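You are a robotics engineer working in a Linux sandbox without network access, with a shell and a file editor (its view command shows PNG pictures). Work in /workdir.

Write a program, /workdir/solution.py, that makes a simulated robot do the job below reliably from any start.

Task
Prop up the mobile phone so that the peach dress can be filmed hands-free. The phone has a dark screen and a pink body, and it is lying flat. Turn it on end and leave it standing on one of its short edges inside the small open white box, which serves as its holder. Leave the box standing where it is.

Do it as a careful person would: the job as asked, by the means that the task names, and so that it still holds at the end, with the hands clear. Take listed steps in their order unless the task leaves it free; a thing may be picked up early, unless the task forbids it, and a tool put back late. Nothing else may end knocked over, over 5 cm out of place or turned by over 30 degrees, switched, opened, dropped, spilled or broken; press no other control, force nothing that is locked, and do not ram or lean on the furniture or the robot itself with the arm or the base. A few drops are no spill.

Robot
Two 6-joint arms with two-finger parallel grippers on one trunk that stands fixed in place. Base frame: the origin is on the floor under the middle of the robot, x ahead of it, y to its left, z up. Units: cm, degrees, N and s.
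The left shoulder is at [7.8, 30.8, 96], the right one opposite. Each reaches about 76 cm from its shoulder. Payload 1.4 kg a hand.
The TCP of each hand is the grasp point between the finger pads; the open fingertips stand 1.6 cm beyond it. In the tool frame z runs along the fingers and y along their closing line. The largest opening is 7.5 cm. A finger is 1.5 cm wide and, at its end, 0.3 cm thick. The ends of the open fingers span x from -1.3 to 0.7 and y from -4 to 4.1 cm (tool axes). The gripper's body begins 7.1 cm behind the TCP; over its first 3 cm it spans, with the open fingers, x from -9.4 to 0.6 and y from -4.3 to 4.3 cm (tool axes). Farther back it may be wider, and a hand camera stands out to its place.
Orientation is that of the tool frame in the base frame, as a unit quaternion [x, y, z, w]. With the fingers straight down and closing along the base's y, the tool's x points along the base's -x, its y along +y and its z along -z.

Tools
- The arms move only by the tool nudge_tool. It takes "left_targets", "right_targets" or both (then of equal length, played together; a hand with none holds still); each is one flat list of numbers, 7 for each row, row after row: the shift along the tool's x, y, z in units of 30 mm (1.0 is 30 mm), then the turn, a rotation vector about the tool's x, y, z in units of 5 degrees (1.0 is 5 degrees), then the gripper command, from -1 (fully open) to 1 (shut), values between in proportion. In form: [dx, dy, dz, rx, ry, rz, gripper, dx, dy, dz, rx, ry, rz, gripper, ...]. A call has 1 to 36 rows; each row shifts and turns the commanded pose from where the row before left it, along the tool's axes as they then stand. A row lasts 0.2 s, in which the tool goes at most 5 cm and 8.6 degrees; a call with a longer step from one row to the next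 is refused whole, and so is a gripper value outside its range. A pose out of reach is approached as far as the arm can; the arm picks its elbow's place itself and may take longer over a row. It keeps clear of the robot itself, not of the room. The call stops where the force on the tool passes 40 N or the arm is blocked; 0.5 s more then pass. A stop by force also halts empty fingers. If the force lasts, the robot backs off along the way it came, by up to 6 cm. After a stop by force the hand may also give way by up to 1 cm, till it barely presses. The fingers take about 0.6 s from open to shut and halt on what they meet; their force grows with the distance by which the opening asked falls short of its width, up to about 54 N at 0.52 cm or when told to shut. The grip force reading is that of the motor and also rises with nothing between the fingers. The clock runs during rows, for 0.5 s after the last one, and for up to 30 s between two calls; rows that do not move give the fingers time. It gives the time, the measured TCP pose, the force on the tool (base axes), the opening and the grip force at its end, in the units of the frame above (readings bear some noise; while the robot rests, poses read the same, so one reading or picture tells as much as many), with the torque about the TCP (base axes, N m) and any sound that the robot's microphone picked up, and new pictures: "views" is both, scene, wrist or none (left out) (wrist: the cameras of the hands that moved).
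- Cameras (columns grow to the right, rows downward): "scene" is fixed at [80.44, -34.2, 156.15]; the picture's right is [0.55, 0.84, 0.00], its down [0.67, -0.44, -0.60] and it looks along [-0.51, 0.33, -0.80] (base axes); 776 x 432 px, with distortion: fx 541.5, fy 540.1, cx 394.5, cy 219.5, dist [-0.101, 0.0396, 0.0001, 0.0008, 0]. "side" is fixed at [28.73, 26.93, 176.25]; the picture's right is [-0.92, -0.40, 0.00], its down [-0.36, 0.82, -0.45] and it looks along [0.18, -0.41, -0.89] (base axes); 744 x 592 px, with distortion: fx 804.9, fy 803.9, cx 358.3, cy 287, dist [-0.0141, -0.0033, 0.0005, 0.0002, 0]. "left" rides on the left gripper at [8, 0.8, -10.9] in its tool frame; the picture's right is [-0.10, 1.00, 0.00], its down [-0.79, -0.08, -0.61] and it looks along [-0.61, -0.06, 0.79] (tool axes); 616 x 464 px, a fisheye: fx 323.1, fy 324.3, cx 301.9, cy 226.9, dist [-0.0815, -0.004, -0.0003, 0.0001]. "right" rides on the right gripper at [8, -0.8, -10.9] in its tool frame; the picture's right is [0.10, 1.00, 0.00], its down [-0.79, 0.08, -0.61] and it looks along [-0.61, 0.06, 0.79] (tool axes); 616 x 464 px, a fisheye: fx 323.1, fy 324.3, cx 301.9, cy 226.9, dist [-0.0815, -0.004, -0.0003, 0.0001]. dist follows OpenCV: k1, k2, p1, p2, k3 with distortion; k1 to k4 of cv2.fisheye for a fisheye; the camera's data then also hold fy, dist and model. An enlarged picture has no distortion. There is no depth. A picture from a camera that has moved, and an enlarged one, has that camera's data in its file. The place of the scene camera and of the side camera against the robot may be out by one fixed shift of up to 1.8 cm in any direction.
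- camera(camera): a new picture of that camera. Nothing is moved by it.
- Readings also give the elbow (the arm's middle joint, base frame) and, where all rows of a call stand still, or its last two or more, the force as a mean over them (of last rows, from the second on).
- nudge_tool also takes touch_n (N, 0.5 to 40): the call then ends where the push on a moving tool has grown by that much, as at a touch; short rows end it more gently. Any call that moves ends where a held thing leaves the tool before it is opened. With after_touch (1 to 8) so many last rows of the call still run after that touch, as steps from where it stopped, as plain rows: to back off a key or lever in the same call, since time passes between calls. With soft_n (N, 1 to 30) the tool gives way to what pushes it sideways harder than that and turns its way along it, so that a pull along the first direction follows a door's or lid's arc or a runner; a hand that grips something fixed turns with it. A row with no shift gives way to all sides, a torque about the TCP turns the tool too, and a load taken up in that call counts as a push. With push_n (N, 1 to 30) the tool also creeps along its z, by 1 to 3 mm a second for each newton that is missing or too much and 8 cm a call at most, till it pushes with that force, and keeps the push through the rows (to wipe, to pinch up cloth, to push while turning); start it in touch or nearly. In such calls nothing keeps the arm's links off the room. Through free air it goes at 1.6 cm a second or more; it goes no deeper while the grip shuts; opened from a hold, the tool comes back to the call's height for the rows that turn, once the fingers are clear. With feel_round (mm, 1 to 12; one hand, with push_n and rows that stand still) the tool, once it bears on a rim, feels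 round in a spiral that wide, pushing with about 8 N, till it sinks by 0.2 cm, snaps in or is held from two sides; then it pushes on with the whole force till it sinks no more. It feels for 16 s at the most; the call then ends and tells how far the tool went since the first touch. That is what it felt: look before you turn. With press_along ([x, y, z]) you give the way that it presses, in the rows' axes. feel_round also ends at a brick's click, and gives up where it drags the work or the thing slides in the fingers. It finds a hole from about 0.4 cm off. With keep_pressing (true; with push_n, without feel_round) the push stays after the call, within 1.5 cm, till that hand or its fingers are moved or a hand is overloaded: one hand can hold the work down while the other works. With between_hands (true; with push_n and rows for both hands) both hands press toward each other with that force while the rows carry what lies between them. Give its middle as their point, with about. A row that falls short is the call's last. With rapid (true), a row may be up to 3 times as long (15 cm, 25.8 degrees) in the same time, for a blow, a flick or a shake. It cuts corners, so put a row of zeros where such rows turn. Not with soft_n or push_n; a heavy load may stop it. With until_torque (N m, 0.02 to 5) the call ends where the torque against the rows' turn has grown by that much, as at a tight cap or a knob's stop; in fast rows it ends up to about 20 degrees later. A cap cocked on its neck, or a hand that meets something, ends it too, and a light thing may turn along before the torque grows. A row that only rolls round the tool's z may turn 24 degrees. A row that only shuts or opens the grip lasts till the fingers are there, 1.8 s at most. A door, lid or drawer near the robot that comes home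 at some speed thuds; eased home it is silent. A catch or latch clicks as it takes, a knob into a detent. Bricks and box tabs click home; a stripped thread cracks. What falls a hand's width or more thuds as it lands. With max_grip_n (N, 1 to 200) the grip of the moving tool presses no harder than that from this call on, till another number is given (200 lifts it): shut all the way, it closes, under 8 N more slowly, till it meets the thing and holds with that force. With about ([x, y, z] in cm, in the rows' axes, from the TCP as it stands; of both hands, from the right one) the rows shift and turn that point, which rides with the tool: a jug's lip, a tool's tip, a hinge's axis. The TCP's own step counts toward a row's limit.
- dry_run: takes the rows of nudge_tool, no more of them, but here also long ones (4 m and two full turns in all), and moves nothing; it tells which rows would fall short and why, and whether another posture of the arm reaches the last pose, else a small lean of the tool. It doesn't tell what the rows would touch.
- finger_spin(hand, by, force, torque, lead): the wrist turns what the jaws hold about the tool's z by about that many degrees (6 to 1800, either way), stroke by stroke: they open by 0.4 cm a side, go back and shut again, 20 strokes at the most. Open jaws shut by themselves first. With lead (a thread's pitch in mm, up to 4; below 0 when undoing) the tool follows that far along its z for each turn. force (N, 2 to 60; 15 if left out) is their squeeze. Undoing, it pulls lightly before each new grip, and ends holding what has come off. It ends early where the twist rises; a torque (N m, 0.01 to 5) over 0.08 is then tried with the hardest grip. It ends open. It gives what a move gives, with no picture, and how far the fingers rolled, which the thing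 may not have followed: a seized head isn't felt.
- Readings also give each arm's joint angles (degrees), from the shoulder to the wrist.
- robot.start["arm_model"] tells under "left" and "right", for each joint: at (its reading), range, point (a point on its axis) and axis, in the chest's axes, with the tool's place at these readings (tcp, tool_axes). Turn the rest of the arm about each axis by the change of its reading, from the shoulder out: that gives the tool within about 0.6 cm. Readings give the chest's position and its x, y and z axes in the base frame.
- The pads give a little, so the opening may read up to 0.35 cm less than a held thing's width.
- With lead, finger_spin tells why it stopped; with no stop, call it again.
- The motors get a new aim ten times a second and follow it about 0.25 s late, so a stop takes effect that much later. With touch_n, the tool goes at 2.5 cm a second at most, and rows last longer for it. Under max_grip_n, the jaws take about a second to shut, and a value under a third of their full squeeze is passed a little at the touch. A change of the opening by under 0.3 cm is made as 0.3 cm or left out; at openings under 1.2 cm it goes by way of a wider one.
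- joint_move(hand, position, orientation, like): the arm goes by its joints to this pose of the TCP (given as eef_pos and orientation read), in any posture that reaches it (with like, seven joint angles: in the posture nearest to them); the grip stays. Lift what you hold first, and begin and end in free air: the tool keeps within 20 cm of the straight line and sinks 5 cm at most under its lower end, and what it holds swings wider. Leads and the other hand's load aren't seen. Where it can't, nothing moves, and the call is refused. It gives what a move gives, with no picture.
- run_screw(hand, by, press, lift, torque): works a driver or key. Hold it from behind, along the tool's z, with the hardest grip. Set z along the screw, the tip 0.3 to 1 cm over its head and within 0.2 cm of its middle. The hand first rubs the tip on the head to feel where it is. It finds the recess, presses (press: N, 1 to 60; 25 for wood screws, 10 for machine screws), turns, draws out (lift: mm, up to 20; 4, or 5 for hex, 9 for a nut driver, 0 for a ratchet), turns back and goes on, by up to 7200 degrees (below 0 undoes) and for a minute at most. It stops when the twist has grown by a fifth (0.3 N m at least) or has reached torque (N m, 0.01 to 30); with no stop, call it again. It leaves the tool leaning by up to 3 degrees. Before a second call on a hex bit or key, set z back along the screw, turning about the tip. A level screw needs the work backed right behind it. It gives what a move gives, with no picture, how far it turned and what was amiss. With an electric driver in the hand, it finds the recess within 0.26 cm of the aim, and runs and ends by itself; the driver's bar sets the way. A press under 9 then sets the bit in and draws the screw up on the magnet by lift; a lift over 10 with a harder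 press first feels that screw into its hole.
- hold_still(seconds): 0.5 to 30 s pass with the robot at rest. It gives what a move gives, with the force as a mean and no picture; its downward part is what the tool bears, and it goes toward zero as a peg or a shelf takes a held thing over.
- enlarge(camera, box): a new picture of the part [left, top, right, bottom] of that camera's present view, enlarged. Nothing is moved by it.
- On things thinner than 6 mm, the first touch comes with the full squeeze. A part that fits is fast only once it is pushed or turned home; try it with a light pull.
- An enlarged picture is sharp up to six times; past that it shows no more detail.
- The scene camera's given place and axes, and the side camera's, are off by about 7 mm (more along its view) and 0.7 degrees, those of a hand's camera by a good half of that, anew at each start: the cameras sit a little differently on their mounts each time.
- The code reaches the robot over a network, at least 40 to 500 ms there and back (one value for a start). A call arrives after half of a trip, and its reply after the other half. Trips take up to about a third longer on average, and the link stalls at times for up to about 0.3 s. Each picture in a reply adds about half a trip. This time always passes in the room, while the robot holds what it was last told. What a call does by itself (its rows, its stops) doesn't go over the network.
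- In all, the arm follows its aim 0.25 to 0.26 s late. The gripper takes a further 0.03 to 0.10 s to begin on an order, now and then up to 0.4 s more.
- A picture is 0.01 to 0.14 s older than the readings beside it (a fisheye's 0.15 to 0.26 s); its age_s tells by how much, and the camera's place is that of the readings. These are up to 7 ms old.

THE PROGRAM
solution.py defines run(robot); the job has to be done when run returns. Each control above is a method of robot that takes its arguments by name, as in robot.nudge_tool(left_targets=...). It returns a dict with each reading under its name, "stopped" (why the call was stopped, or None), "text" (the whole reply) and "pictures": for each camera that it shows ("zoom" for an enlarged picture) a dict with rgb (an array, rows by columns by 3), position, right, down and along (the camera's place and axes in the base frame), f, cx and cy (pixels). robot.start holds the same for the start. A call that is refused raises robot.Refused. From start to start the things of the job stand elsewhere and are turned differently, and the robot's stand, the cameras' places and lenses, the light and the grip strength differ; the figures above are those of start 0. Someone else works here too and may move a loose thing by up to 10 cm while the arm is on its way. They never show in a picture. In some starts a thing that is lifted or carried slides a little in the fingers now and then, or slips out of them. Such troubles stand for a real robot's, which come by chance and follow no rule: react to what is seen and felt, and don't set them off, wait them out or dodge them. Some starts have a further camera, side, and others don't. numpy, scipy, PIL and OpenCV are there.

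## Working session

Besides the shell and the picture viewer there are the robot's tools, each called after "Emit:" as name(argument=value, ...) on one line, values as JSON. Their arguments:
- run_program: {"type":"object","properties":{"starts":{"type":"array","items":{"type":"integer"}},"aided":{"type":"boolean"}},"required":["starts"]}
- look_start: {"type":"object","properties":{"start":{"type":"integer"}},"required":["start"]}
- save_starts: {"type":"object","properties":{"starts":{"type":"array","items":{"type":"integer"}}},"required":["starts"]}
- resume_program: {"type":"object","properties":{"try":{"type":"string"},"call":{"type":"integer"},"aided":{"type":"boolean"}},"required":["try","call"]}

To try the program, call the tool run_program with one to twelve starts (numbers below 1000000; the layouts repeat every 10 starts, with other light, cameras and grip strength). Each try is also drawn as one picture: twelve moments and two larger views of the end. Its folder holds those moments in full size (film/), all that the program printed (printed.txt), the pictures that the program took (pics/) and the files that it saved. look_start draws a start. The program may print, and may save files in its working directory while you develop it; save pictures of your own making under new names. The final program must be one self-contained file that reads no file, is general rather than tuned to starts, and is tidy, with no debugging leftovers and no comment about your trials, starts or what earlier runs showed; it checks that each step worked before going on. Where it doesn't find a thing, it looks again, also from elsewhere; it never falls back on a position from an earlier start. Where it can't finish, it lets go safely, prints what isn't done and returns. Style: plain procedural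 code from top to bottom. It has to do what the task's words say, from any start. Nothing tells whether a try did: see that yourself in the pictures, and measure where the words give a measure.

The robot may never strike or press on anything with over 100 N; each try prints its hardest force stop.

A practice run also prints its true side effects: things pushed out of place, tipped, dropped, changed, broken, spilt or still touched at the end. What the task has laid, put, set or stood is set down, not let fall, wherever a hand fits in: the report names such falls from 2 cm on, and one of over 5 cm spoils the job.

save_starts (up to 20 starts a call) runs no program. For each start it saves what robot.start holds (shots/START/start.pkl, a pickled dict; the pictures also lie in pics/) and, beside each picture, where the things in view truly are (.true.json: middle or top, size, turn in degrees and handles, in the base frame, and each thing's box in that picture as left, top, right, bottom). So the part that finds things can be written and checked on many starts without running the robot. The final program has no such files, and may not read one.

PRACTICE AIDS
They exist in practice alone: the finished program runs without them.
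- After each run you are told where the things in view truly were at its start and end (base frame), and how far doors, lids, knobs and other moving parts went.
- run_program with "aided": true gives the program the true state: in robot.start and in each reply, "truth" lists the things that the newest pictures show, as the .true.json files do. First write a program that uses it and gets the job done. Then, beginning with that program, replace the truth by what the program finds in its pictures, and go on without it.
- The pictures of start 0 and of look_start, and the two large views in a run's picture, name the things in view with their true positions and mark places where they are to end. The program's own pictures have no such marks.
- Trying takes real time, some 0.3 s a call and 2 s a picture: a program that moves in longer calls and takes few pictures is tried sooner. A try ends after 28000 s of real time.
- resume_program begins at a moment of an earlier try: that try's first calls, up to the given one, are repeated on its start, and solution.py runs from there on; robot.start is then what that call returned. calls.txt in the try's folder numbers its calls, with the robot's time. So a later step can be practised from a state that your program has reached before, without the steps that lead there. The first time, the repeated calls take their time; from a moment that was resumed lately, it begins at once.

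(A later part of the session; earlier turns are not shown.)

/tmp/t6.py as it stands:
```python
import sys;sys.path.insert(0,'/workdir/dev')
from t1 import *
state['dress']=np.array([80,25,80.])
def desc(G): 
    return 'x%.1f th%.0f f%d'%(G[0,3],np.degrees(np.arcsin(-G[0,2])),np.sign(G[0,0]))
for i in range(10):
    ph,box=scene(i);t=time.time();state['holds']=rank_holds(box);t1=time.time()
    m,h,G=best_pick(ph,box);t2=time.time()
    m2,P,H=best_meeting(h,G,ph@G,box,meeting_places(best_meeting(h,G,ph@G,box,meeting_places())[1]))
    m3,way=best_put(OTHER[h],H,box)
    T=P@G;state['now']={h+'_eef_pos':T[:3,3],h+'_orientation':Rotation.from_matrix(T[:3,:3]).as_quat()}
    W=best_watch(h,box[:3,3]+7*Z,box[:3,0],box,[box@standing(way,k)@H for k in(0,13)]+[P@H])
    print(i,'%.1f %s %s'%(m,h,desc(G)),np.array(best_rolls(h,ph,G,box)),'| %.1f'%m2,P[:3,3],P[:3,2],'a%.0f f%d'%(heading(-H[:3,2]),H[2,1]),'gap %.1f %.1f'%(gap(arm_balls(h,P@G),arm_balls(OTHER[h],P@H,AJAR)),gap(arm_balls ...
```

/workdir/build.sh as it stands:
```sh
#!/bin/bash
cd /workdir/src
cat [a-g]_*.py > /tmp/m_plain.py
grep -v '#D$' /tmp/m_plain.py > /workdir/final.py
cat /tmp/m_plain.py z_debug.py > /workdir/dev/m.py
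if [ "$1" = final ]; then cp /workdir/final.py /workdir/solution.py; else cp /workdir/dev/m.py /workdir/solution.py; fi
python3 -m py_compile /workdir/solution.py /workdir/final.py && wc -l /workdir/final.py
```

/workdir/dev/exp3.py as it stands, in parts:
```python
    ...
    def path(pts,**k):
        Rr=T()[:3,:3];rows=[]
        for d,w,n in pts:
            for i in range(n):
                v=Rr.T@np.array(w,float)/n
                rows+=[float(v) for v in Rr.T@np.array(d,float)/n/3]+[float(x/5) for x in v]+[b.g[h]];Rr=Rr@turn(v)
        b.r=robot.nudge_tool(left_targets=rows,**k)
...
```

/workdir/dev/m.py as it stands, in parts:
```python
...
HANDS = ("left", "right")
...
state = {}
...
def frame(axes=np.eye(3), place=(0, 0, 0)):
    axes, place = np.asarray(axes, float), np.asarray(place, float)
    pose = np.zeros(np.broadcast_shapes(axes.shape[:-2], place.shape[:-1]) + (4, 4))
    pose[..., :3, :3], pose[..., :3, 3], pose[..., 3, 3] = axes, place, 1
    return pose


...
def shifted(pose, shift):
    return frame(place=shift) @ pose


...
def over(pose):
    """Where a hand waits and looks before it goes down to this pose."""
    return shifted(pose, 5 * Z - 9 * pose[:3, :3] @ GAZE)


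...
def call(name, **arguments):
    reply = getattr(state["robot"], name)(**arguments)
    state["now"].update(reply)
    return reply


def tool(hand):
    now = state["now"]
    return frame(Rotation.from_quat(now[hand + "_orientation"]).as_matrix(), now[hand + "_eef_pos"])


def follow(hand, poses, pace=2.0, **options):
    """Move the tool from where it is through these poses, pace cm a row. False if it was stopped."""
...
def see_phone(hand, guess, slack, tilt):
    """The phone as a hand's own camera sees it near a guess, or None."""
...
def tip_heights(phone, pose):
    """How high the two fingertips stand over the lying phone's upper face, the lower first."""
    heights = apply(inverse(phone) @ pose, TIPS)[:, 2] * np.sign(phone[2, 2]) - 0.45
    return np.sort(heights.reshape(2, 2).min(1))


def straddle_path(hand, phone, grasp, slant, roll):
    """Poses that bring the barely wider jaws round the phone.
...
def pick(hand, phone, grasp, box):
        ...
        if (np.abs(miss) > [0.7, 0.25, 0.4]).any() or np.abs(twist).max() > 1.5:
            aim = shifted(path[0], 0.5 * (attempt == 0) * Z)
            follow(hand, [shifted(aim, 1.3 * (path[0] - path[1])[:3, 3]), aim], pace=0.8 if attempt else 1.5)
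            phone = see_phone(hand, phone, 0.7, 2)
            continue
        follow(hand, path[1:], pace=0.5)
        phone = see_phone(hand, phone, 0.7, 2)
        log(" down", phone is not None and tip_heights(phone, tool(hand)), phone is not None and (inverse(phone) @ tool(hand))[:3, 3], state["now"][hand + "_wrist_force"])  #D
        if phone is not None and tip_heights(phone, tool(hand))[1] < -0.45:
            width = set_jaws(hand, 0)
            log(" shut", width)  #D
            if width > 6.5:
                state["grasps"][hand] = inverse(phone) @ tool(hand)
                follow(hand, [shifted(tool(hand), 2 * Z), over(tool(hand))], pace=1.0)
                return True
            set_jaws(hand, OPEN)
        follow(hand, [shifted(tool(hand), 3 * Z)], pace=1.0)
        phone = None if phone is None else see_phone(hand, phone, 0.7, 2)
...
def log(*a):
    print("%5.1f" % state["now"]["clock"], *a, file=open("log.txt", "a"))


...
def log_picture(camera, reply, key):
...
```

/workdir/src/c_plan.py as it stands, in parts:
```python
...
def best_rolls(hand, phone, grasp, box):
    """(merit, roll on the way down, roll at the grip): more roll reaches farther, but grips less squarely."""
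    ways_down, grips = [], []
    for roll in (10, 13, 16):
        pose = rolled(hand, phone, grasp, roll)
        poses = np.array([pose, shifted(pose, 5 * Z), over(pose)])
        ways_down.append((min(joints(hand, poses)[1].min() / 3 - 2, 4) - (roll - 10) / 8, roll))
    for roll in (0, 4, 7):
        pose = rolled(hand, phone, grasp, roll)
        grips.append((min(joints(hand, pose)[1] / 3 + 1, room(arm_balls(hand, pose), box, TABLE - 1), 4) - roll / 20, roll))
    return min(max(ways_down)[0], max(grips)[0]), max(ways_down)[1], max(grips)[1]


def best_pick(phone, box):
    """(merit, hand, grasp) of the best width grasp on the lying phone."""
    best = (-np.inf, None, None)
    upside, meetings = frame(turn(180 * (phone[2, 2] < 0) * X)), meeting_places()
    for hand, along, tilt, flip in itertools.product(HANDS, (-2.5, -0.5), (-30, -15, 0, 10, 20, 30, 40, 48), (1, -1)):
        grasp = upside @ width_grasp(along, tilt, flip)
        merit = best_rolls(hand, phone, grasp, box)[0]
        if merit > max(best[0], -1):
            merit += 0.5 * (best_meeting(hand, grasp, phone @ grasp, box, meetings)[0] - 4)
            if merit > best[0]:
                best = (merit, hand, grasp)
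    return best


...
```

```bash
cd /workdir/runs; for s in 0 2 4 7; do echo == $s; grep -v -e 'box s' -e 'phone s' -e '^  0.0' 007_start$s/log.txt | cut -c1-150; done
```

```text
== 0
  9.2 travel left 0.0 0 0 26
 14.8 mount left 0.82 [ 0.56  0.13 -0.9 ] [-0.02 -0.17  0.03]
 14.8 see left 0.63 [-0.8  -0.91  0.77] [-1.54 -4.1  -3.2 ]
 14.8 rolls 4.0 10 0
 14.8  aim [-10.19   1.25  -1.82] [-2.09 -4.4  -3.92] 32.5
 17.9 see left 0.67 [ 0.39 -0.26 -0.18] [0.17 0.06 0.01]
 17.9  aim [ 0.2  -0.07 -1.6 ] [1.18 1.32 0.73] 40.4
 19.6 see left 0.70 [-0.04  0.02 -0.05] [-0.16  0.12 -0.24]
 19.6  aim [ 0.01 -0.05  0.09] [-0.34 -0.34 -0.1 ] 39.1
 22.8 see left 0.56 [0.01 0.69 0.03] [-0.48  0.44  0.33]
 22.8  down [-2.5  -2.39] [-3.15  0.04 -0.57] [-7.5, 1.8, 0.6]
 24.3  shut 7.26
 27.5 stopped left stopped in row 10 (left hand): the held thing left the tool; the commanded pose is now the measured one
 27.5       TRUE phone [52.8, 11.3, 84.6] -97.0 0
 27.5  holding left 0.0 38.4
== 2
  9.2 travel left 1.8 0 0 24
 14.4 mount left 0.77 [ 0.69 -0.06 -0.6 ] [ 0.09 -0.04 -0.11]
 14.4 see left 0.77 [ 2.45 -0.37  1.21] [-2.23 -3.08  0.67]
 14.4 rolls 3.4 13 7
 14.4  aim [-7.64 -2.02 -5.51] [-2.47 -5.85  0.36] 24.1
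 17.2 see left 0.73 [-0.49 -0.44 -0.16] [-0.6   0.05 -0.33]
 17.2  aim [-0.19  0.93 -1.31] [0.42 0.39 0.06] 22.3
 19.1 see left 0.75 [-0.13  0.13  0.07] [-0.07 -0.07  0.15]
 19.1  aim [-0.08 -0.08  0.97] [-0.72 -0.61  0.07] 27.6
 21.5 see left 0.77 [0.11 0.05 0.01] [0.02 0.03 0.1 ]
 21.5  aim [-0.03 -0.08 -0.05] [-0.2  -0.09  0.15] 27.1
 24.6 see left 0.69 [ 0.04  0.11 -0.25] [-0.05 -0.05  0.45]
 24.6  down [-1.5  -0.45] [-0.87  0.08  1.11] [-3.4, 1.6, 2.1]
 26.1  shut 7.28
 29.4       TRUE phone [46.7, 16.3, 83.5] -94.0 41
 29.4       TRUE phone [45.7, 16.8, 80.5] -103.0 0
 29.4  holding left 6.38 0.0
 29.4 see left 0.32 [-1.03  0.04  0.35] [ 0.42  2.   -1.16]
== 4
 10.2 travel left 0.0 0 0 30
 16.9 mount left 0.85 [ 0.54  0.33 -0.47] [ 0.07 -0.02 -0.05]
 16.9 see left 0.73 [-0.64 -0.05 -0.95] [ 0.37  5.4  -1.2 ]
 16.9 rolls 1.5 16 7
 16.9  aim [-8.99  0.37 -3.15] [-0.    5.28 -1.48] 21.8
 20.5 see left 0.74 [ 0.25 -0.05  0.02] [ 0.85  0.43 -0.41]
 20.5  aim [-0.3  -0.09 -1.07] [1.6  1.67 0.14] 17.4
 22.8 see left 0.74 [ 0.12 -0.01  0.06] [ 0.12  0.05 -0.08]
 22.8  aim [ 0.05 -0.12 -0.01] [ 0.56 -0.09 -0.14] 14.8
 26.4       TRUE phone [60.6, 10.9, 84.6] -80.0 0
 26.4       TRUE glasses case [59.4, 10.9, 81.0] -88.0 0
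 26.4 see left 0.26 [ 0.38  0.31 -0.1 ] [-0.56  0.1   0.44]
 26.4  down False False [-0.3, -1.2, -0.5]
 28.6 stopped left stopped in row 3 (left hand): the arm was blocked; the commanded pose is now the measured one
== 7
  8.8 travel left 1.5 0 0 27
 14.7 mount left 0.73 [ 0.69  0.15 -0.02] [ 0.1  -0.02 -0.07]
 14.7 see left 0.78 [-3.19  0.02  0.19] [ 0.73 -1.95 -0.71]
 14.7 rolls 4.0 10 0
 14.7  aim [-8.04  2.9  -6.05] [ 0.46  0.85 -1.27] 30.0
 17.7 see left 0.78 [-0.16 -0.25  0.17] [-0.35  0.01  0.35]
 17.7  aim [-0.02  0.55 -0.65] [0.21 0.71 1.09] 36.6
 19.8 see left 0.77 [ 0.02 -0.08  0.12] [-0.02 -0.25 -0.21]
 19.8  aim [ 0.04 -0.06  0.3 ] [ 0.03 -0.44 -0.05] 38.5
 22.7 see left 0.72 [-0.05  0.18 -0.13] [-0.13  0.22 -0.17]
 22.7  down [-1.8  -1.71] [-0.65  0.    0.36] [-5.1, 2.4, 0.0]
 24.1  shut 7.28
 28.0 stopped left stopped in row 14 (left hand): the held thing left the tool; the commanded pose is now the measured one
 28.0       TRUE phone [42.7, 14.5, 80.5] -100.0 0
 28.0  holding left 0.0 41.1
```

```bash
cd /workdir/dev; python3 show.py 3 460 007_start0:8 007_start2:9 007_start7:8 007_start4:6,7 006_start2:8 && echo ok; cat ../runs/007_start7/calls.txt | tail -9; ls ../runs/007_start7/film
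```

```text
ok
12 19.9 s enlarge
13 22.7 s nudge_tool
14 22.8 s enlarge
15 24.1 s nudge_tool
16 28.0 s nudge_tool
17 28.1 s camera
18 28.3 s camera
19 28.9 s enlarge
20 29.6 s enlarge
00_0s.png
01_8s.png
02_8s.png
03_15s.png
04_15s.png
05_20s.png
06_20s.png
07_28s.png
08_28s.png
09_28s.png
10_28s.png
11_30s.png
```

View /workdir/runs/007_start7/film.png

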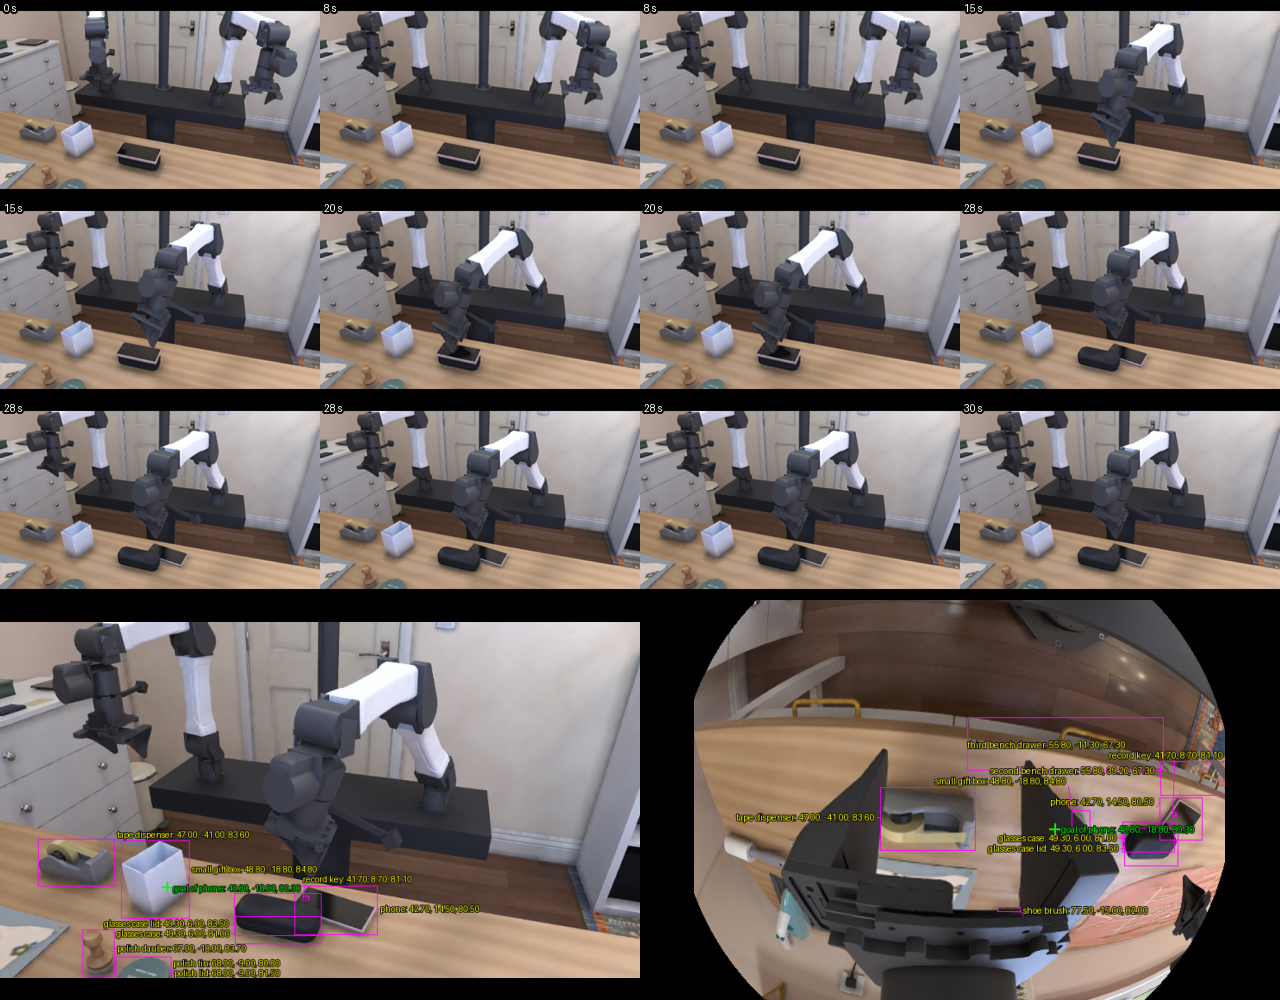

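View /workdir/v.png

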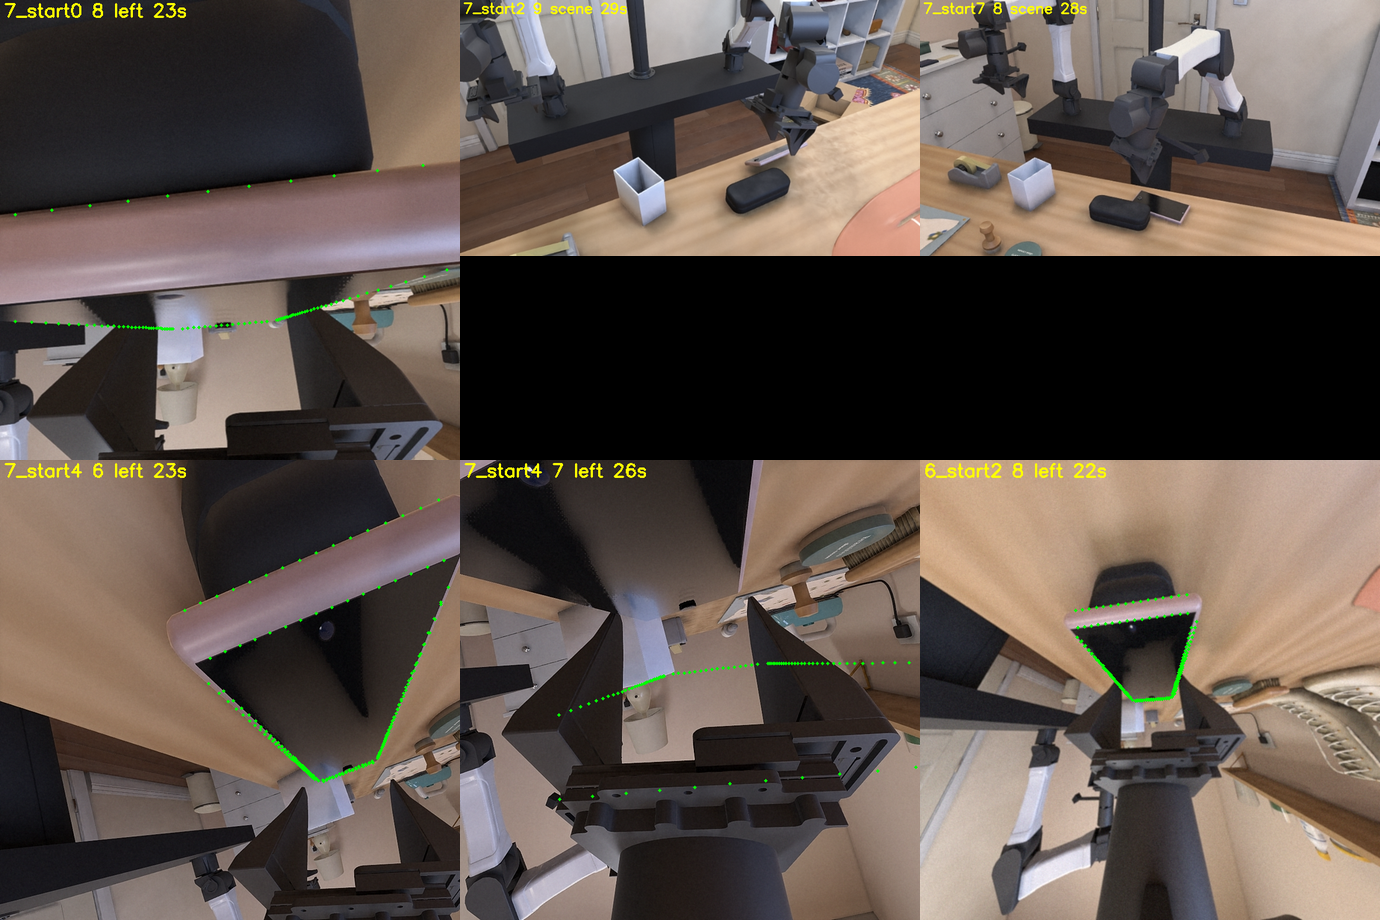

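```bash
cd /workdir; cat > solution.py <<'E'
import sys; sys.path.insert(0,'/workdir/dev')
import m
from m import *
def run(robot):
    state.update(robot=robot, now=dict(robot.start), jaws={'left':1,'right':-1}, grasps={h:None for h in HANDS}, mounts={h:frame() for h in HANDS})
    def snap(tag):
        r=robot.enlarge(camera='left',box=[170,90,440,300]);m.log_picture('left',r,'zoom')
        t=[x for x in r['truth'] if x['name']=='phone'][0];n=state['now']
        print(tag,n['clock'],n['left_opening'],n['left_gripper_force'],tool('left')[:3,3],n['left_wrist_force'],t['centre'],t['yaw'],t['tilt'])
    snap('shut')
    call('hold_still',seconds=4);snap('wait')
    for i in range(5):
        follow('left',[shifted(tool('left'),1.5*Z)],pace=.5);snap('up')
    call('hold_still',seconds=8);snap('wait')
    import pickle;pickle.dump(m._LOG,open('log.pkl','wb'))
E
```

```text
(no output)
```

Emit:
resume_program(try="007_start7", call=15, aided=true)

```text
start 7: the program ran to its end; ended at 45 s after 15 calls; force stops 0; side effects: phone is still touched; picture: runs/008_start7/film.png
truly, at the start (base frame, cm): phone middle [49.0, 6.0, 84.6], turned -90.0 degrees; small gift box top [48.8, -18.8, 80.3], turned 75.0 degrees; small gift box middle [48.8, -18.8, 84.8], turned 75.0 degrees; record key middle [49.0, 0.2, 85.2], slid to -0.0 (shut 0.0, open 0.2); glasses case lid middle [49.0, 6.0, 83.5], turned to -0.0 degrees (shut 0.0, open 105.0); glasses case middle [49.0, 6.0, 81.0], turned -90.0 degrees; tape dispenser middle [47.0, -41.0, 83.6], turned -90.0 degrees; polish dauber middle [67.0, -18.0, 83.7], turned -90.0 degrees; third bench drawer middle [55.8, -11.3, 67.3], slid to -0.0 (shut 0.0, open 34.0); polish lid middle [68.0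, -9.0, 81.5], turned -90.0 degrees; polish tin middle [68.0, -9.0, 80.8], turned -90.0 degrees; second bench drawer middle [55.8, 39.2, 67.3], slid to 0.0 (shut 0.0, open 34.0)
truly, at the end (base frame, cm): phone middle [48.9, 6.1, 91.2], turned -90.0 degrees; small gift box top [48.8, -18.8, 80.3], turned 75.0 degrees; record key middle [48.9, 0.3, 91.8], slid to -0.0 (shut 0.0, open 0.2); glasses case lid middle [49.0, 6.0, 83.5], turned to -0.0 degrees (shut 0.0, open 105.0); glasses case middle [49.0, 6.0, 81.0], turned -90.0 degrees; small gift box middle [48.8, -18.8, 84.8], turned 75.0 degrees; polish lid middle [68.0, -9.0, 81.5], turned -90.0 degrees; polish tin middle [68.0, -9.0, 80.8], turned -90.0 degrees; tape dispenser middle [47.0, -41.0, 83.6], turned -90.0 degrees; third bench drawer middle [55.8, -11.3, 67.3], slid to -0.0 (shut 0.0, open 34.0); polish dauber middle [67.0, -18.0, 83.7], turned -90.0 degrees; shoe brush middle [77.5, -15.0, 82.0], turned -85.0 degrees; second bench drawer middle [55.8, 39.2, 67.3], slid to 0.0 (shut 0.0, open 34.0)
truly, parts that move: record key slides from 0 (shut) to 2 (open) mm: -0 at the start, -0 to -0 on the way, -0 at the end; glasses case lid turns from 0 (shut) to 105 (open) degrees: -0 at the start, -0 to -0 on the way, -0 at the end; third bench drawer slides from 0 (shut) to 340 (open) mm: -0 at the start, -0 to -0 on the way, -0 at the end; second bench drawer slides from 0 (shut) to 340 (open) mm: 0 at the start, 0 to 0 on the way, 0 at the end
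shut 24.1 7.28 53.5 [49.11  4.7  85.29] [-4.7, 2.4, 0.1] [49.0, 6.0, 84.6] -90.0 0
wait 29.0 7.28 53.2 [49.13  4.7  85.29] [-3.7, 2.4, -0.4] [49.1, 6.0, 84.6] -90.0 0
up 30.4 7.28 53.0 [48.84  4.8  85.93] [-7.4, 4.3, -2.9] [48.8, 6.1, 85.3] -90.0 1
up 32.0 7.28 53.0 [48.83  4.89 87.13] [-4.0, 2.4, -3.8] [48.7, 6.1, 86.4] -90.0 2
up 33.5 7.28 52.8 [48.84  4.89 88.59] [-6.5, 1.9, -4.5] [48.7, 6.2, 87.9] -90.0 2
up 35.0 7.28 52.6 [48.81  4.81 90.34] [1.1, -0.3, -1.8] [48.8, 6.1, 89.6] -90.0 2
up 36.4 7.28 52.9 [48.91  4.87 91.9 ] [-6.9, 3.4, -3.4] [48.8, 6.1, 91.2] -90.0 1
wait 45.2 7.28 53.2 [48.93  4.87 91.9 ] [-5.3, 3.3, -4.3] [48.9, 6.1, 91.2] -90.0 1
```

```bash
cd /workdir; cat > solution.py <<'E'
import sys; sys.path.insert(0,'/workdir/dev')
import m
from m import *
def run(robot):
    state.update(robot=robot, now=dict(robot.start), jaws={'left':1,'right':-1}, grasps={h:None for h in HANDS}, mounts={h:frame() for h in HANDS})
    def snap(tag):
        r=robot.enlarge(camera='left',box=[170,90,440,300]);m.log_picture('left',r,'zoom')
        t=[x for x in r['truth'] if x['name']=='phone'];n=state['now']
        print(tag,n['clock'],n['stopped'],n['left_opening'],n['left_gripper_force'],tool('left')[:3,3],n['left_wrist_force'],[(t['centre'],t['yaw'],t['tilt']) for t in t])
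    follow('left', [shifted(tool('left'), 2 * Z), over(tool('left'))], pace=1.0);snap('lift')
    print(state['now']['text'][:600])
    call('hold_still',seconds=8);snap('wait')
E
```

```text
(no output)
```

Emit:
resume_program(try="007_start7", call=15, aided=true)

```text
start 7: the program ran to its end; ended at 37 s after 4 calls; force stops 0; side effects: phone is still touched; picture: runs/009_start7/film.png
truly, at the start (base frame, cm): phone middle [49.0, 6.0, 84.6], turned -90.0 degrees; small gift box top [48.8, -18.8, 80.3], turned 75.0 degrees; small gift box middle [48.8, -18.8, 84.8], turned 75.0 degrees; record key middle [49.0, 0.2, 85.2], slid to -0.0 (shut 0.0, open 0.2); glasses case lid middle [49.0, 6.0, 83.5], turned to -0.0 degrees (shut 0.0, open 105.0); glasses case middle [49.0, 6.0, 81.0], turned -90.0 degrees; tape dispenser middle [47.0, -41.0, 83.6], turned -90.0 degrees; polish dauber middle [67.0, -18.0, 83.7], turned -90.0 degrees; third bench drawer middle [55.8, -11.3, 67.3], slid to -0.0 (shut 0.0, open 34.0); polish lid middle [68.0, -9.0, 81.5], turned -90.0 degrees; polish tin middle [68.0, -9.0, 80.8], turned -90.0 degrees; second bench drawer middle [55.8, 39.2, 67.3], slid to 0.0 (shut 0.0, open 34.0)
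truly, at the end (base frame, cm): phone middle [48.6, 13.4, 92.6], turned -90.0 degrees; small gift box top [48.8, -18.8, 80.3], turned 75.0 degrees; record key middle [48.7, 7.6, 93.1], slid to -0.0 (shut 0.0, open 0.2); glasses case lid middle [49.0, 6.0, 83.5], turned to -0.0 degrees (shut 0.0, open 105.0); glasses case middle [49.0, 6.0, 81.0], turned -90.0 degrees; tape dispenser middle [47.0, -41.0, 83.6], turned -90.0 degrees; polish lid middle [68.0, -9.0, 81.5], turned -90.0 degrees; polish tin middle [68.0, -9.0, 80.8], turned -90.0 degrees; small gift box middle [48.8, -18.8, 84.8], turned 75.0 degrees; third bench drawer middle [55.8, -11.3, 67.3], slid to -0.0 (shut 0.0, open 34.0); polish dauber middle [67.0, -18.0, 83.7], turned -90.0 degrees; second bench drawer middle [55.8, 39.2, 67.3], slid to 0.0 (shut 0.0, open 34.0); shoe brush middle [77.5, -15.0, 82.0], turned -85.0 degrees
truly, parts that move: record key slides from 0 (shut) to 2 (open) mm: -0 at the start, -0 to -0 on the way, -0 at the end; glasses case lid turns from 0 (shut) to 105 (open) degrees: -0 at the start, -0 to -0 on the way, -0 at the end; third bench drawer slides from 0 (shut) to 340 (open) mm: -0 at the start, -0 to -0 on the way, -0 at the end; second bench drawer slides from 0 (shut) to 340 (open) mm: 0 at the start, 0 to 0 on the way, 0 at the end
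lift 27.7 None 7.28 52.8 [48.75 12.36 93.1 ] [-5.1, 1.9, -5.6] [([48.6, 13.4, 92.5], -90.0, 3)]
clock: 27.7
left_eef_pos: [48.75, 12.36, 93.1]
left_orientation: [0.7, 0.697, -0.111, 0.111]
left_wrist_force: [-5.1, 1.9, -5.6]
left_wrist_torque: [0.01, -0.11, 0.02]
left_opening: 7.28
left_gripper_force: 52.8
left_joint angles: [21.3, 42.7, 0.0, 55.9, 74.7, 73.3, -67.8]
left_elbow: [24.58, 22.82, 115.41]
right_eef_pos: [27.25, -37.64, 100.97]
right_orientation: [0.002, 1.0, -0.003, -0.001]
right_wrist_force: [1.4, -1.1, 0.9]
right_wrist_torque: [-0.06, -0.02, -0.01]
right_opening: 7.51
right_gripper_force: 0.0
right_joint angles: [-16.4, -0.6, 0.0, 98.5, 82.2, 90.3, -16.2]
right_elbow: [7.6
wait 36.5 None 7.28 52.9 [48.78 12.36 93.2 ] [0.4, -0.1, -3.6] [([48.6, 13.4, 92.6], -90.0, 3)]
```

```bash
cd /workdir/src; python3 - <<'E'
s=open('c_plan.py').read()
s=s.replace("(-30, -15, 0, 10, 20, 30, 40, 48)","(-30, -15, 0, 10, 20, 30, 38)")
s=s.replace("4) - (roll - 10) / 8, roll","4) - (roll - 10) / 4, roll").replace("4) - roll / 20, roll","4) - roll / 6, roll")
s=s.replace("merit += 0.5 * (best_meeting","merit += 0.3 * (best_meeting")
open('c_plan.py','w').write(s)
s=open('g_task.py').read()
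s=s.replace('''        if phone is not None and tip_heights(phone, tool(hand))[1] < -0.45:
''','''        if phone is not None and tip_heights(phone, tool(hand))[1] < -0.3:
            home = straddle_path(hand, phone, grasp, slant, roll)[-1]
            if tip_heights(phone, tool(hand))[1] > tip_heights(phone, home)[1] + 0.4:
                follow(hand, [home], pace=0.4)
                phone = see_phone(hand, phone, 0.7, 2)
                log(" deeper", phone is not None and tip_heights(phone, tool(hand)))  #D
        if phone is not None and tip_heights(phone, tool(hand))[1] < -0.45:
''')
open('g_task.py','w').write(s)
E
../build.sh; cp ../dev/m.py /tmp/m.py; cd /tmp; python3 t6.py | cut -c1-130
```

```text
872 /workdir/final.py
0 3.1 left x-0.5 th38 f1 [ 4. 10.  0.] | 1.2 [49.3  7.  94.5] [0.4 0.4 0.8] a40 f1 gap 2.3 5.1 | 2.8 (168, -9) False W [ 44.  12. 
1 3.3 left x-0.5 th38 f1 [ 4. 10.  0.] | 1.8 [53.6  9.2 93.6] [0.3 0.3 0.9] a30 f1 gap 2.2 5.5 | 3.4 (180, -4) False W [ 26.   6. 
2 2.8 left x-2.5 th38 f1 [ 4. 10.  0.] | 0.0 [47.6  7.  93.1] [ 0.1 -0.3  0.9] a60 f-1 gap -0.3 2.7 | 3.5 (0, -4) True W [ 44.   6
3 3.0 left x-0.5 th30 f1 [ 4. 10.  0.] | 0.8 [44.   8.1 93.2] [0.3 0.1 0.9] a50 f-1 gap 0.2 3.7 | 4.0 (0, -4) True W [ 44.  12. 11
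4 1.2 left x-0.5 th38 f1 [ 2.5 16.   7. ] | -0.2 [50.4 11.2 92.7] [ 0.2 -0.2  1. ] a60 f-1 gap -0.5 2.5 | 3.5 (180, -4) True W [ 4
5 3.0 left x-0.5 th30 f1 [ 4. 10.  0.] | 0.8 [44.   8.1 93.2] [0.3 0.1 0.9] a50 f-1 gap 0.2 3.7 | 4.0 (180, -4) True W [ 38.  18. 
6 2.8 left x-0.5 th38 f1 [ 3.6 10.   0. ] | 1.6 [50.   5.8 93.5] [0.2 0.4 0.9] a30 f1 gap 2.2 5.5 | 3.6 (180, 9) True W [ 50.  12.
7 3.3 left x-0.5 th20 f1 [ 4. 10.  0.] | 1.9 [45.7  8.5 93.7] [0.3 0.4 0.9] a50 f-1 gap 1.5 6.0 | 4.0 (180, -4) True W [ 44.   6. 
8 3.2 left x-0.5 th38 f1 [ 4. 10.  0.] | 1.4 [53.6  9.2 93.6] [0.3 0.3 0.9] a30 f1 gap 2.2 5.5 | 3.1 (-12, -4) False W [ 26.   0. 
9 3.4 left x-0.5 th20 f1 [ 4. 10.  0.] | 2.1 [45.7  8.5 93.7] [0.3 0.4 0.9] a50 f-1 gap 1.5 6.0 | 4.0 (180, -4) True W [ 44.   6. 
```

Emit:
run_program(starts=[7,0,2,11,13,15,16,18], aided=true)

```text
start 7: the program ran to its end; ended at 80 s after 62 calls; force stops 0; side effects: none; picture: runs/010_start7/film.png
truly, at the start (base frame, cm): phone middle [49.0, 6.0, 84.6], turned -90.0 degrees; small gift box top [48.8, -18.8, 80.3], turned 75.0 degrees; small gift box middle [48.8, -18.8, 84.8], turned 75.0 degrees; record key middle [49.0, 0.2, 85.2], slid to -0.0 (shut 0.0, open 0.2); glasses case lid middle [49.0, 6.0, 83.5], turned to -0.0 degrees (shut 0.0, open 105.0); glasses case middle [49.0, 6.0, 81.0], turned -90.0 degrees; tape dispenser middle [47.0, -41.0, 83.6], turned -90.0 degrees; polish dauber middle [67.0, -18.0, 83.7], turned -90.0 degrees; third bench drawer middle [55.8, -11.3, 67.3], slid to -0.0 (shut 0.0, open 34.0); polish lid middle [68.0, -9.0, 81.5], turned -90.0 degrees; polish tin middle [68.0, -9.0, 80.8], turned -90.0 degrees; second bench drawer middle [55.8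, 39.2, 67.3], slid to 0.0 (shut 0.0, open 34.0)
truly, at the end (base frame, cm): phone middle [49.1, -18.4, 87.8], turned 77.0 degrees; small gift box top [48.8, -18.8, 80.3], turned 75.0 degrees; glasses case lid middle [49.0, 6.0, 83.5], turned to -0.0 degrees (shut 0.0, open 105.0); small gift box middle [48.8, -18.8, 84.8], turned 75.0 degrees; glasses case middle [49.0, 6.0, 81.0], turned -90.0 degrees; record key middle [49.0, -19.0, 82.0], slid to -0.0 (shut 0.0, open 0.2); polish lid middle [68.0, -9.0, 81.5], turned -90.0 degrees; polish tin middle [68.0, -9.0, 80.8], turned -90.0 degrees; polish dauber middle [67.0, -18.0, 83.7], turned -90.0 degrees; tape dispenser middle [47.0, -41.0, 83.6], turned -90.0 degrees; third bench drawer middle [55.8, -11.3, 67.3], slid to -0.0 (shut 0.0, open 34.0); shoe brush middle [77.5, -15.0, 82.0], turned -85.0 degrees
truly, parts that move: record key slides from 0 (shut) to 2 (open) mm: -0 at the start, -0 to -0 on the way, -0 at the end; glasses case lid turns from 0 (shut) to 105 (open) degrees: -0 at the start, -0 to -0 on the way, -0 at the end; third bench drawer slides from 0 (shut) to 340 (open) mm: -0 at the start, -0 to -0 on the way, -0 at the end; second bench drawer slides from 0 (shut) to 340 (open) mm: 0 at the start, 0 to 0 on the way, 0 at the end

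start 0: the program ran to its end; ended at 95 s after 94 calls; force stops 0; side effects: phone is still touched; picture: runs/010_start0/film.png
truly, at the start (base frame, cm): phone middle [54.0, 6.0, 84.6], turned -90.0 degrees; small gift box top [44.9, -25.6, 80.3], turned -177.0 degrees; small gift box middle [44.9, -25.6, 84.8], turned -177.0 degrees; record key middle [54.0, 0.2, 85.2], slid to -0.0 (shut 0.0, open 0.2); tape dispenser middle [52.0, -41.0, 83.6], turned -90.0 degrees; glasses case lid middle [54.0, 6.0, 83.5], turned to -0.0 degrees (shut 0.0, open 105.0); glasses case middle [54.0, 6.0, 81.0], turned -90.0 degrees
truly, at the end (base frame, cm): phone middle [44.8, -25.2, 87.7], turned -5.0 degrees; small gift box top [45.0, -25.6, 80.3], turned -176.0 degrees; small gift box middle [45.0, -25.6, 84.8], turned -176.0 degrees; record key middle [46.5, -25.4, 82.2], slid to -0.0 (shut 0.0, open 0.2); tape dispenser middle [52.0, -41.0, 83.6], turned -90.0 degrees; polish dauber middle [72.0, -18.0, 83.7], turned -90.0 degrees; third bench drawer middle [60.8, -11.3, 67.3], slid to -0.0 (shut 0.0, open 34.0); glasses case lid middle [53.9, 6.0, 83.5], turned to -0.0 degrees (shut 0.0, open 105.0); glasses case middle [53.9, 6.0, 81.0], turned -90.0 degrees; polish lid middle [73.0, -9.0, 81.5], turned -90.0 degrees; polish tin middle [73.0, -9.0, 80.8], turned -90.0 degrees; shoe brush middle [82.5, -15.0, 82.0], turned -85.0 degrees
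truly, parts that move: record key slides from 0 (shut) to 2 (open) mm: -0 at the start, -0 to -0 on the way, -0 at the end; glasses case lid turns from 0 (shut) to 105 (open) degrees: -0 at the start, -0 to -0 on the way, -0 at the end; second bench drawer slides from 0 (shut) to 340 (open) mm: 0 at the start, 0 to 0 on the way, 0 at the end; third bench drawer slides from 0 (shut) to 340 (open) mm: -0 at the start, -0 to -0 on the way, -0 at the end
put

start 2: the program ran to its end; ended at 92 s after 93 calls; force stops 0; side effects: phone is still touched; picture: runs/010_start2/film.png
truly, at the start (base frame, cm): phone middle [54.0, 6.0, 84.6], turned -90.0 degrees; small gift box top [44.9, -18.2, 80.3], turned -76.0 degrees; small gift box middle [44.9, -18.2, 84.8], turned -76.0 degrees; glasses case lid middle [54.0, 6.0, 83.5], turned to -0.0 degrees (shut 0.0, open 105.0); record key middle [54.0, 0.2, 85.2], slid to -0.0 (shut 0.0, open 0.2); glasses case middle [54.0, 6.0, 81.0], turned -90.0 degrees; tape dispenser middle [52.0, -41.0, 83.6], turned -90.0 degrees; third bench drawer middle [60.8, -11.3, 67.3], slid to -0.0 (shut 0.0, open 34.0)
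truly, at the end (base frame, cm): phone middle [45.3, -17.0, 87.9], turned -59.0 degrees; small gift box top [45.0, -18.1, 80.3], turned -76.0 degrees; small gift box middle [45.0, -18.1, 84.8], turned -76.0 degrees; record key middle [45.6, -17.9, 82.1], slid to -0.0 (shut 0.0, open 0.2); glasses case lid middle [53.8, 6.0, 83.5], turned to -0.0 degrees (shut 0.0, open 105.0); glasses case middle [53.8, 6.0, 81.0], turned -90.0 degrees; tape dispenser middle [52.0, -41.0, 83.6], turned -90.0 degrees; polish dauber middle [72.0, -18.0, 83.7], turned -90.0 degrees; third bench drawer middle [60.8, -11.3, 67.3], slid to -0.0 (shut 0.0, open 34.0); polish lid middle [73.0, -9.0, 81.5], turned -90.0 degrees; shoe brush middle [82.5, -15.0, 82.0], turned -85.0 degrees
truly, parts that move: glasses case lid turns from 0 (shut) to 105 (open) degrees: -0 at the start, -0 to -0 on the way, -0 at the end; record key slides from 0 (shut) to 2 (open) mm: -0 at the start, -0 to -0 on the way, -0 at the end; third bench drawer slides from 0 (shut) to 340 (open) mm: -0 at the start, -0 to -0 on the way, -0 at the end; second bench drawer slides from 0 (shut) to 340 (open) mm: 0 at the start, 0 to 0 on the way, 0 at the end
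put

start 11: the program ran to its end; ended at 32 s after 21 calls; force stops 0; side effects: spectacle case was pushed out of place; picture: runs/010_start11/film.png
truly, at the start (base frame, cm): phone middle [49.0, 1.0, 84.6], turned -90.0 degrees; small gift box top [40.9, -21.1, 80.3], turned 166.0 degrees; small gift box middle [40.9, -21.1, 84.8], turned 166.0 degrees; record key middle [49.0, -4.8, 85.2], slid to -0.0 (shut 0.0, open 0.2); glasses case lid middle [49.0, 1.0, 83.5], turned to -0.0 degrees (shut 0.0, open 105.0); tape dispenser middle [47.0, -46.0, 83.6], turned -90.0 degrees; glasses case middle [49.0, 1.0, 81.0], turned -90.0 degrees; polish dauber middle [67.0, -23.0, 83.7], turned -90.0 degrees; third bench drawer middle [55.8, -16.3, 67.3], slid to -0.0 (shut 0.0, open 34.0); polish lid middle [68.0, -14.0, 81.5], turned -90.0 degrees; polish tin middle [68.0, -14.0, 80.8], turned -90.0 degrees; second bench drawer middle [55.8, 34.2, 67.3], slid to 0.0 (shut 0.0, open 34.0)
truly, at the end (base frame, cm): phone middle [51.8, 0.3, 83.6], turned -91.0 degrees; small gift box top [40.9, -21.1, 80.3], turned 166.0 degrees; record key middle [52.3, -5.5, 83.6], slid to -0.0 (shut 0.0, open 0.2); glasses case lid middle [40.3, 0.4, 83.5], turned to -0.0 degrees (shut 0.0, open 105.0); glasses case middle [40.3, 0.4, 81.0], turned -89.0 degrees; small gift box middle [40.9, -21.1, 84.8], turned 166.0 degrees; polish lid middle [68.0, -14.0, 81.5], turned -90.0 degrees; polish tin middle [68.0, -14.0, 80.8], turned -90.0 degrees; third bench drawer middle [55.8, -16.3, 67.3], slid to -0.0 (shut 0.0, open 34.0); tape dispenser middle [47.0, -46.0, 83.6], turned -90.0 degrees; polish dauber middle [67.0, -23.0, 83.7], turned -90.0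 degrees; shoe brush middle [77.5, -20.0, 82.0], turned -85.0 degrees; second bench drawer middle [55.8, 34.2, 67.3], slid to 0.0 (shut 0.0, open 34.0)
truly, parts that move: record key slides from 0 (shut) to 2 (open) mm: -0 at the start, -0 to -0 on the way, -0 at the end; glasses case lid turns from 0 (shut) to 105 (open) degrees: -0 at the start, -0 to -0 on the way, -0 at the end; third bench drawer slides from 0 (shut) to 340 (open) mm: -0 at the start, -0 to -0 on the way, -0 at the end; second bench drawer slides from 0 (shut) to 340 (open) mm: 0 at the start, 0 to 0 on the way, 0 at the end
pick

start 13: the program ran to its end; ended at 92 s after 63 calls; force stops 0; side effects: none; picture: runs/010_start13/film.png
truly, at the start (base frame, cm): phone middle [54.0, 11.0, 84.6], turned -90.0 degrees; small gift box top [52.6, -9.2, 80.3], turned -81.0 degrees; glasses case lid middle [54.0, 11.0, 83.5], turned to -0.0 degrees (shut 0.0, open 105.0); record key middle [54.0, 5.2, 85.2], slid to -0.0 (shut 0.0, open 0.2); glasses case middle [54.0, 11.0, 81.0], turned -90.0 degrees; small gift box middle [52.6, -9.2, 84.8], turned -81.0 degrees; tape dispenser middle [52.0, -36.0, 83.6], turned -90.0 degrees
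truly, at the end (base frame, cm): phone middle [53.1, -8.6, 87.8], turned 106.0 degrees; small gift box top [52.6, -9.2, 80.3], turned -81.0 degrees; small gift box middle [52.6, -9.2, 84.8], turned -81.0 degrees; glasses case lid middle [54.0, 11.0, 83.5], turned to 0.0 degrees (shut 0.0, open 105.0); record key middle [53.2, -9.2, 82.0], slid to -0.0 (shut 0.0, open 0.2); glasses case middle [54.0, 11.0, 81.0], turned -90.0 degrees; polish dauber middle [72.0, -13.0, 83.7], turned -90.0 degrees; polish lid middle [73.0, -4.0, 81.5], turned -90.0 degrees; polish tin middle [73.0, -4.0, 80.8], turned -90.0 degrees; tape dispenser middle [52.0, -36.0, 83.6], turned -90.0 degrees; third bench drawer middle [60.8, -6.3, 67.3], slid to -0.0 (shut 0.0, open 34.0); shoe brush middle [82.5, -10.0, 82.0], turned -85.0 degrees
truly, parts that move: glasses case lid turns from 0 (shut) to 105 (open) degrees: -0 at the start, -0 to -0 on the way, 0 at the end; record key slides from 0 (shut) to 2 (open) mm: -0 at the start, -0 to -0 on the way, -0 at the end; second bench drawer slides from 0 (shut) to 340 (open) mm: 0 at the start, 0 to 0 on the way, 0 at the end; third bench drawer slides from 0 (shut) to 340 (open) mm: -0 at the start, -0 to -0 on the way, -0 at the end

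start 15: the program ran to its end; ended at 120 s after 82 calls; force stops 0; side effects: phone is still touched; picture: runs/010_start15/film.png
truly, at the start (base frame, cm): phone middle [54.0, 11.0, 84.6], turned -90.0 degrees; small gift box top [47.6, -2.8, 80.3], turned 105.0 degrees; small gift box middle [47.6, -2.8, 84.8], turned 105.0 degrees; glasses case lid middle [54.0, 11.0, 83.5], turned to -0.0 degrees (shut 0.0, open 105.0); record key middle [54.0, 5.2, 85.2], slid to -0.0 (shut 0.0, open 0.2); glasses case middle [54.0, 11.0, 81.0], turned -90.0 degrees; tape dispenser middle [52.0, -36.0, 83.6], turned -90.0 degrees
truly, at the end (base frame, cm): phone middle [46.9, -2.1, 88.0], turned -25.0 degrees; small gift box top [47.1, -3.0, 80.3], turned 108.0 degrees; small gift box middle [47.1, -3.0, 84.8], turned 108.0 degrees; record key middle [47.5, -2.8, 82.2], slid to -0.0 (shut 0.0, open 0.2); glasses case lid middle [53.6, 11.1, 83.5], turned to -0.0 degrees (shut 0.0, open 105.0); glasses case middle [53.6, 11.1, 81.0], turned -89.0 degrees; polish lid middle [73.0, -4.0, 81.5], turned -90.0 degrees; polish tin middle [73.0, -4.0, 80.8], turned -90.0 degrees; polish dauber middle [72.0, -13.0, 83.7], turned -90.0 degrees; third bench drawer middle [60.8, -6.3, 67.3], slid to -0.0 (shut 0.0, open 34.0); tape dispenser middle [52.0, -36.0, 83.6], turned -90.0 degrees; shoe brush middle [82.5, -10.0, 82.0], turned -85.0 degrees
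truly, parts that move: glasses case lid turns from 0 (shut) to 105 (open) degrees: -0 at the start, -0 to -0 on the way, -0 at the end; record key slides from 0 (shut) to 2 (open) mm: -0 at the start, -0 to -0 on the way, -0 at the end; second bench drawer slides from 0 (shut) to 340 (open) mm: 0 at the start, 0 to 0 on the way, 0 at the end; third bench drawer slides from 0 (shut) to 340 (open) mm: -0 at the start, -0 to -0 on the way, -0 at the end
put

start 16: the program ran to its end; ended at 99 s after 81 calls; force stops 0; side effects: phone is still touched; picture: runs/010_start16/film.png
truly, at the start (base frame, cm): phone middle [54.0, 1.0, 84.6], turned -90.0 degrees; small gift box top [49.1, -30.4, 80.3], turned 26.0 degrees; small gift box middle [49.1, -30.4, 84.8], turned 26.0 degrees; record key middle [54.0, -4.8, 85.2], slid to -0.0 (shut 0.0, open 0.2); tape dispenser middle [52.0, -46.0, 83.6], turned -90.0 degrees; glasses case lid middle [54.0, 1.0, 83.5], turned to -0.0 degrees (shut 0.0, open 105.0); glasses case middle [54.0, 1.0, 81.0], turned -90.0 degrees; polish dauber middle [72.0, -23.0, 83.7], turned -90.0 degrees; second bench drawer middle [60.8, 34.2, 67.3], slid to 0.0 (shut 0.0, open 34.0)
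truly, at the end (base frame, cm): phone middle [48.9, -31.4, 87.7], turned 24.0 degrees; small gift box top [49.4, -30.5, 80.3], turned 26.0 degrees; small gift box middle [49.4, -30.5, 84.8], turned 26.0 degrees; record key middle [49.4, -31.2, 81.9], slid to -0.0 (shut 0.0, open 0.2); tape dispenser middle [52.0, -46.0, 83.6], turned -90.0 degrees; polish dauber middle [72.0, -23.0, 83.7], turned -90.0 degrees; glasses case lid middle [54.0, 1.0, 83.5], turned to -0.0 degrees (shut 0.0, open 105.0); glasses case middle [54.0, 1.0, 81.0], turned -90.0 degrees; polish lid middle [73.0, -14.0, 81.5], turned -90.0 degrees; third bench drawer middle [60.8, -16.3, 67.3], slid to -0.0 (shut 0.0, open 34.0); polish tin middle [73.0, -14.0, 80.8], turned -90.0 degrees; shoe brush middle [82.5, -20.0, 82.0], turned -85.0 degrees; second bench drawer middle [60.8, 34.2, 67.3], slid to 0.0 (shut 0.0, open 34.0)
truly, parts that move: record key slides from 0 (shut) to 2 (open) mm: -0 at the start, -0 to -0 on the way, -0 at the end; glasses case lid turns from 0 (shut) to 105 (open) degrees: -0 at the start, -0 to -0 on the way, -0 at the end; second bench drawer slides from 0 (shut) to 340 (open) mm: 0 at the start, 0 to 0 on the way, 0 at the end; third bench drawer slides from 0 (shut) to 340 (open) mm: -0 at the start, -0 to -0 on the way, -0 at the end
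put

start 18: the program ran to its end; ended at 125 s after 87 calls; force stops 0; side effects: none; picture: runs/010_start18/film.png
truly, at the start (base frame, cm): phone middle [54.0, 6.0, 84.6], turned -90.0 degrees; small gift box top [46.2, -22.1, 80.3], turned -3.0 degrees; small gift box middle [46.2, -22.1, 84.8], turned -3.0 degrees; glasses case lid middle [54.0, 6.0, 83.5], turned to -0.0 degrees (shut 0.0, open 105.0); record key middle [54.0, 0.2, 85.2], slid to -0.0 (shut 0.0, open 0.2); tape dispenser middle [52.0, -41.0, 83.6], turned -90.0 degrees; glasses case middle [54.0, 6.0, 81.0], turned -90.0 degrees
truly, at the end (base frame, cm): phone middle [45.0, -21.3, 87.2], turned -5.0 degrees; small gift box top [45.9, -22.0, 80.3], turned -5.0 degrees; small gift box middle [45.9, -22.0, 84.8], turned -5.0 degrees; tape dispenser middle [52.0, -41.0, 83.6], turned -90.0 degrees; glasses case lid middle [54.0, 6.0, 83.5], turned to -0.0 degrees (shut 0.0, open 105.0); polish dauber middle [72.0, -18.0, 83.7], turned -90.0 degrees; glasses case middle [54.0, 6.0, 81.0], turned -90.0 degrees; polish lid middle [73.0, -9.0, 81.5], turned -90.0 degrees; polish tin middle [73.0, -9.0, 80.8], turned -90.0 degrees; third bench drawer middle [60.8, -11.3, 67.3], slid to -0.0 (shut 0.0, open 34.0)
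truly, parts that move: glasses case lid turns from 0 (shut) to 105 (open) degrees: -0 at the start, -0 to -0 on the way, -0 at the end; record key slides from 0 (shut) to 2 (open) mm: -0 at the start, -0 to -0 on the way, -0 at the end; third bench drawer slides from 0 (shut) to 340 (open) mm: -0 at the start, -0 to -0 on the way, -0 at the end; second bench drawer slides from 0 (shut) to 340 (open) mm: 0 at the start, 0 to 0 on the way, 0 at the end
```

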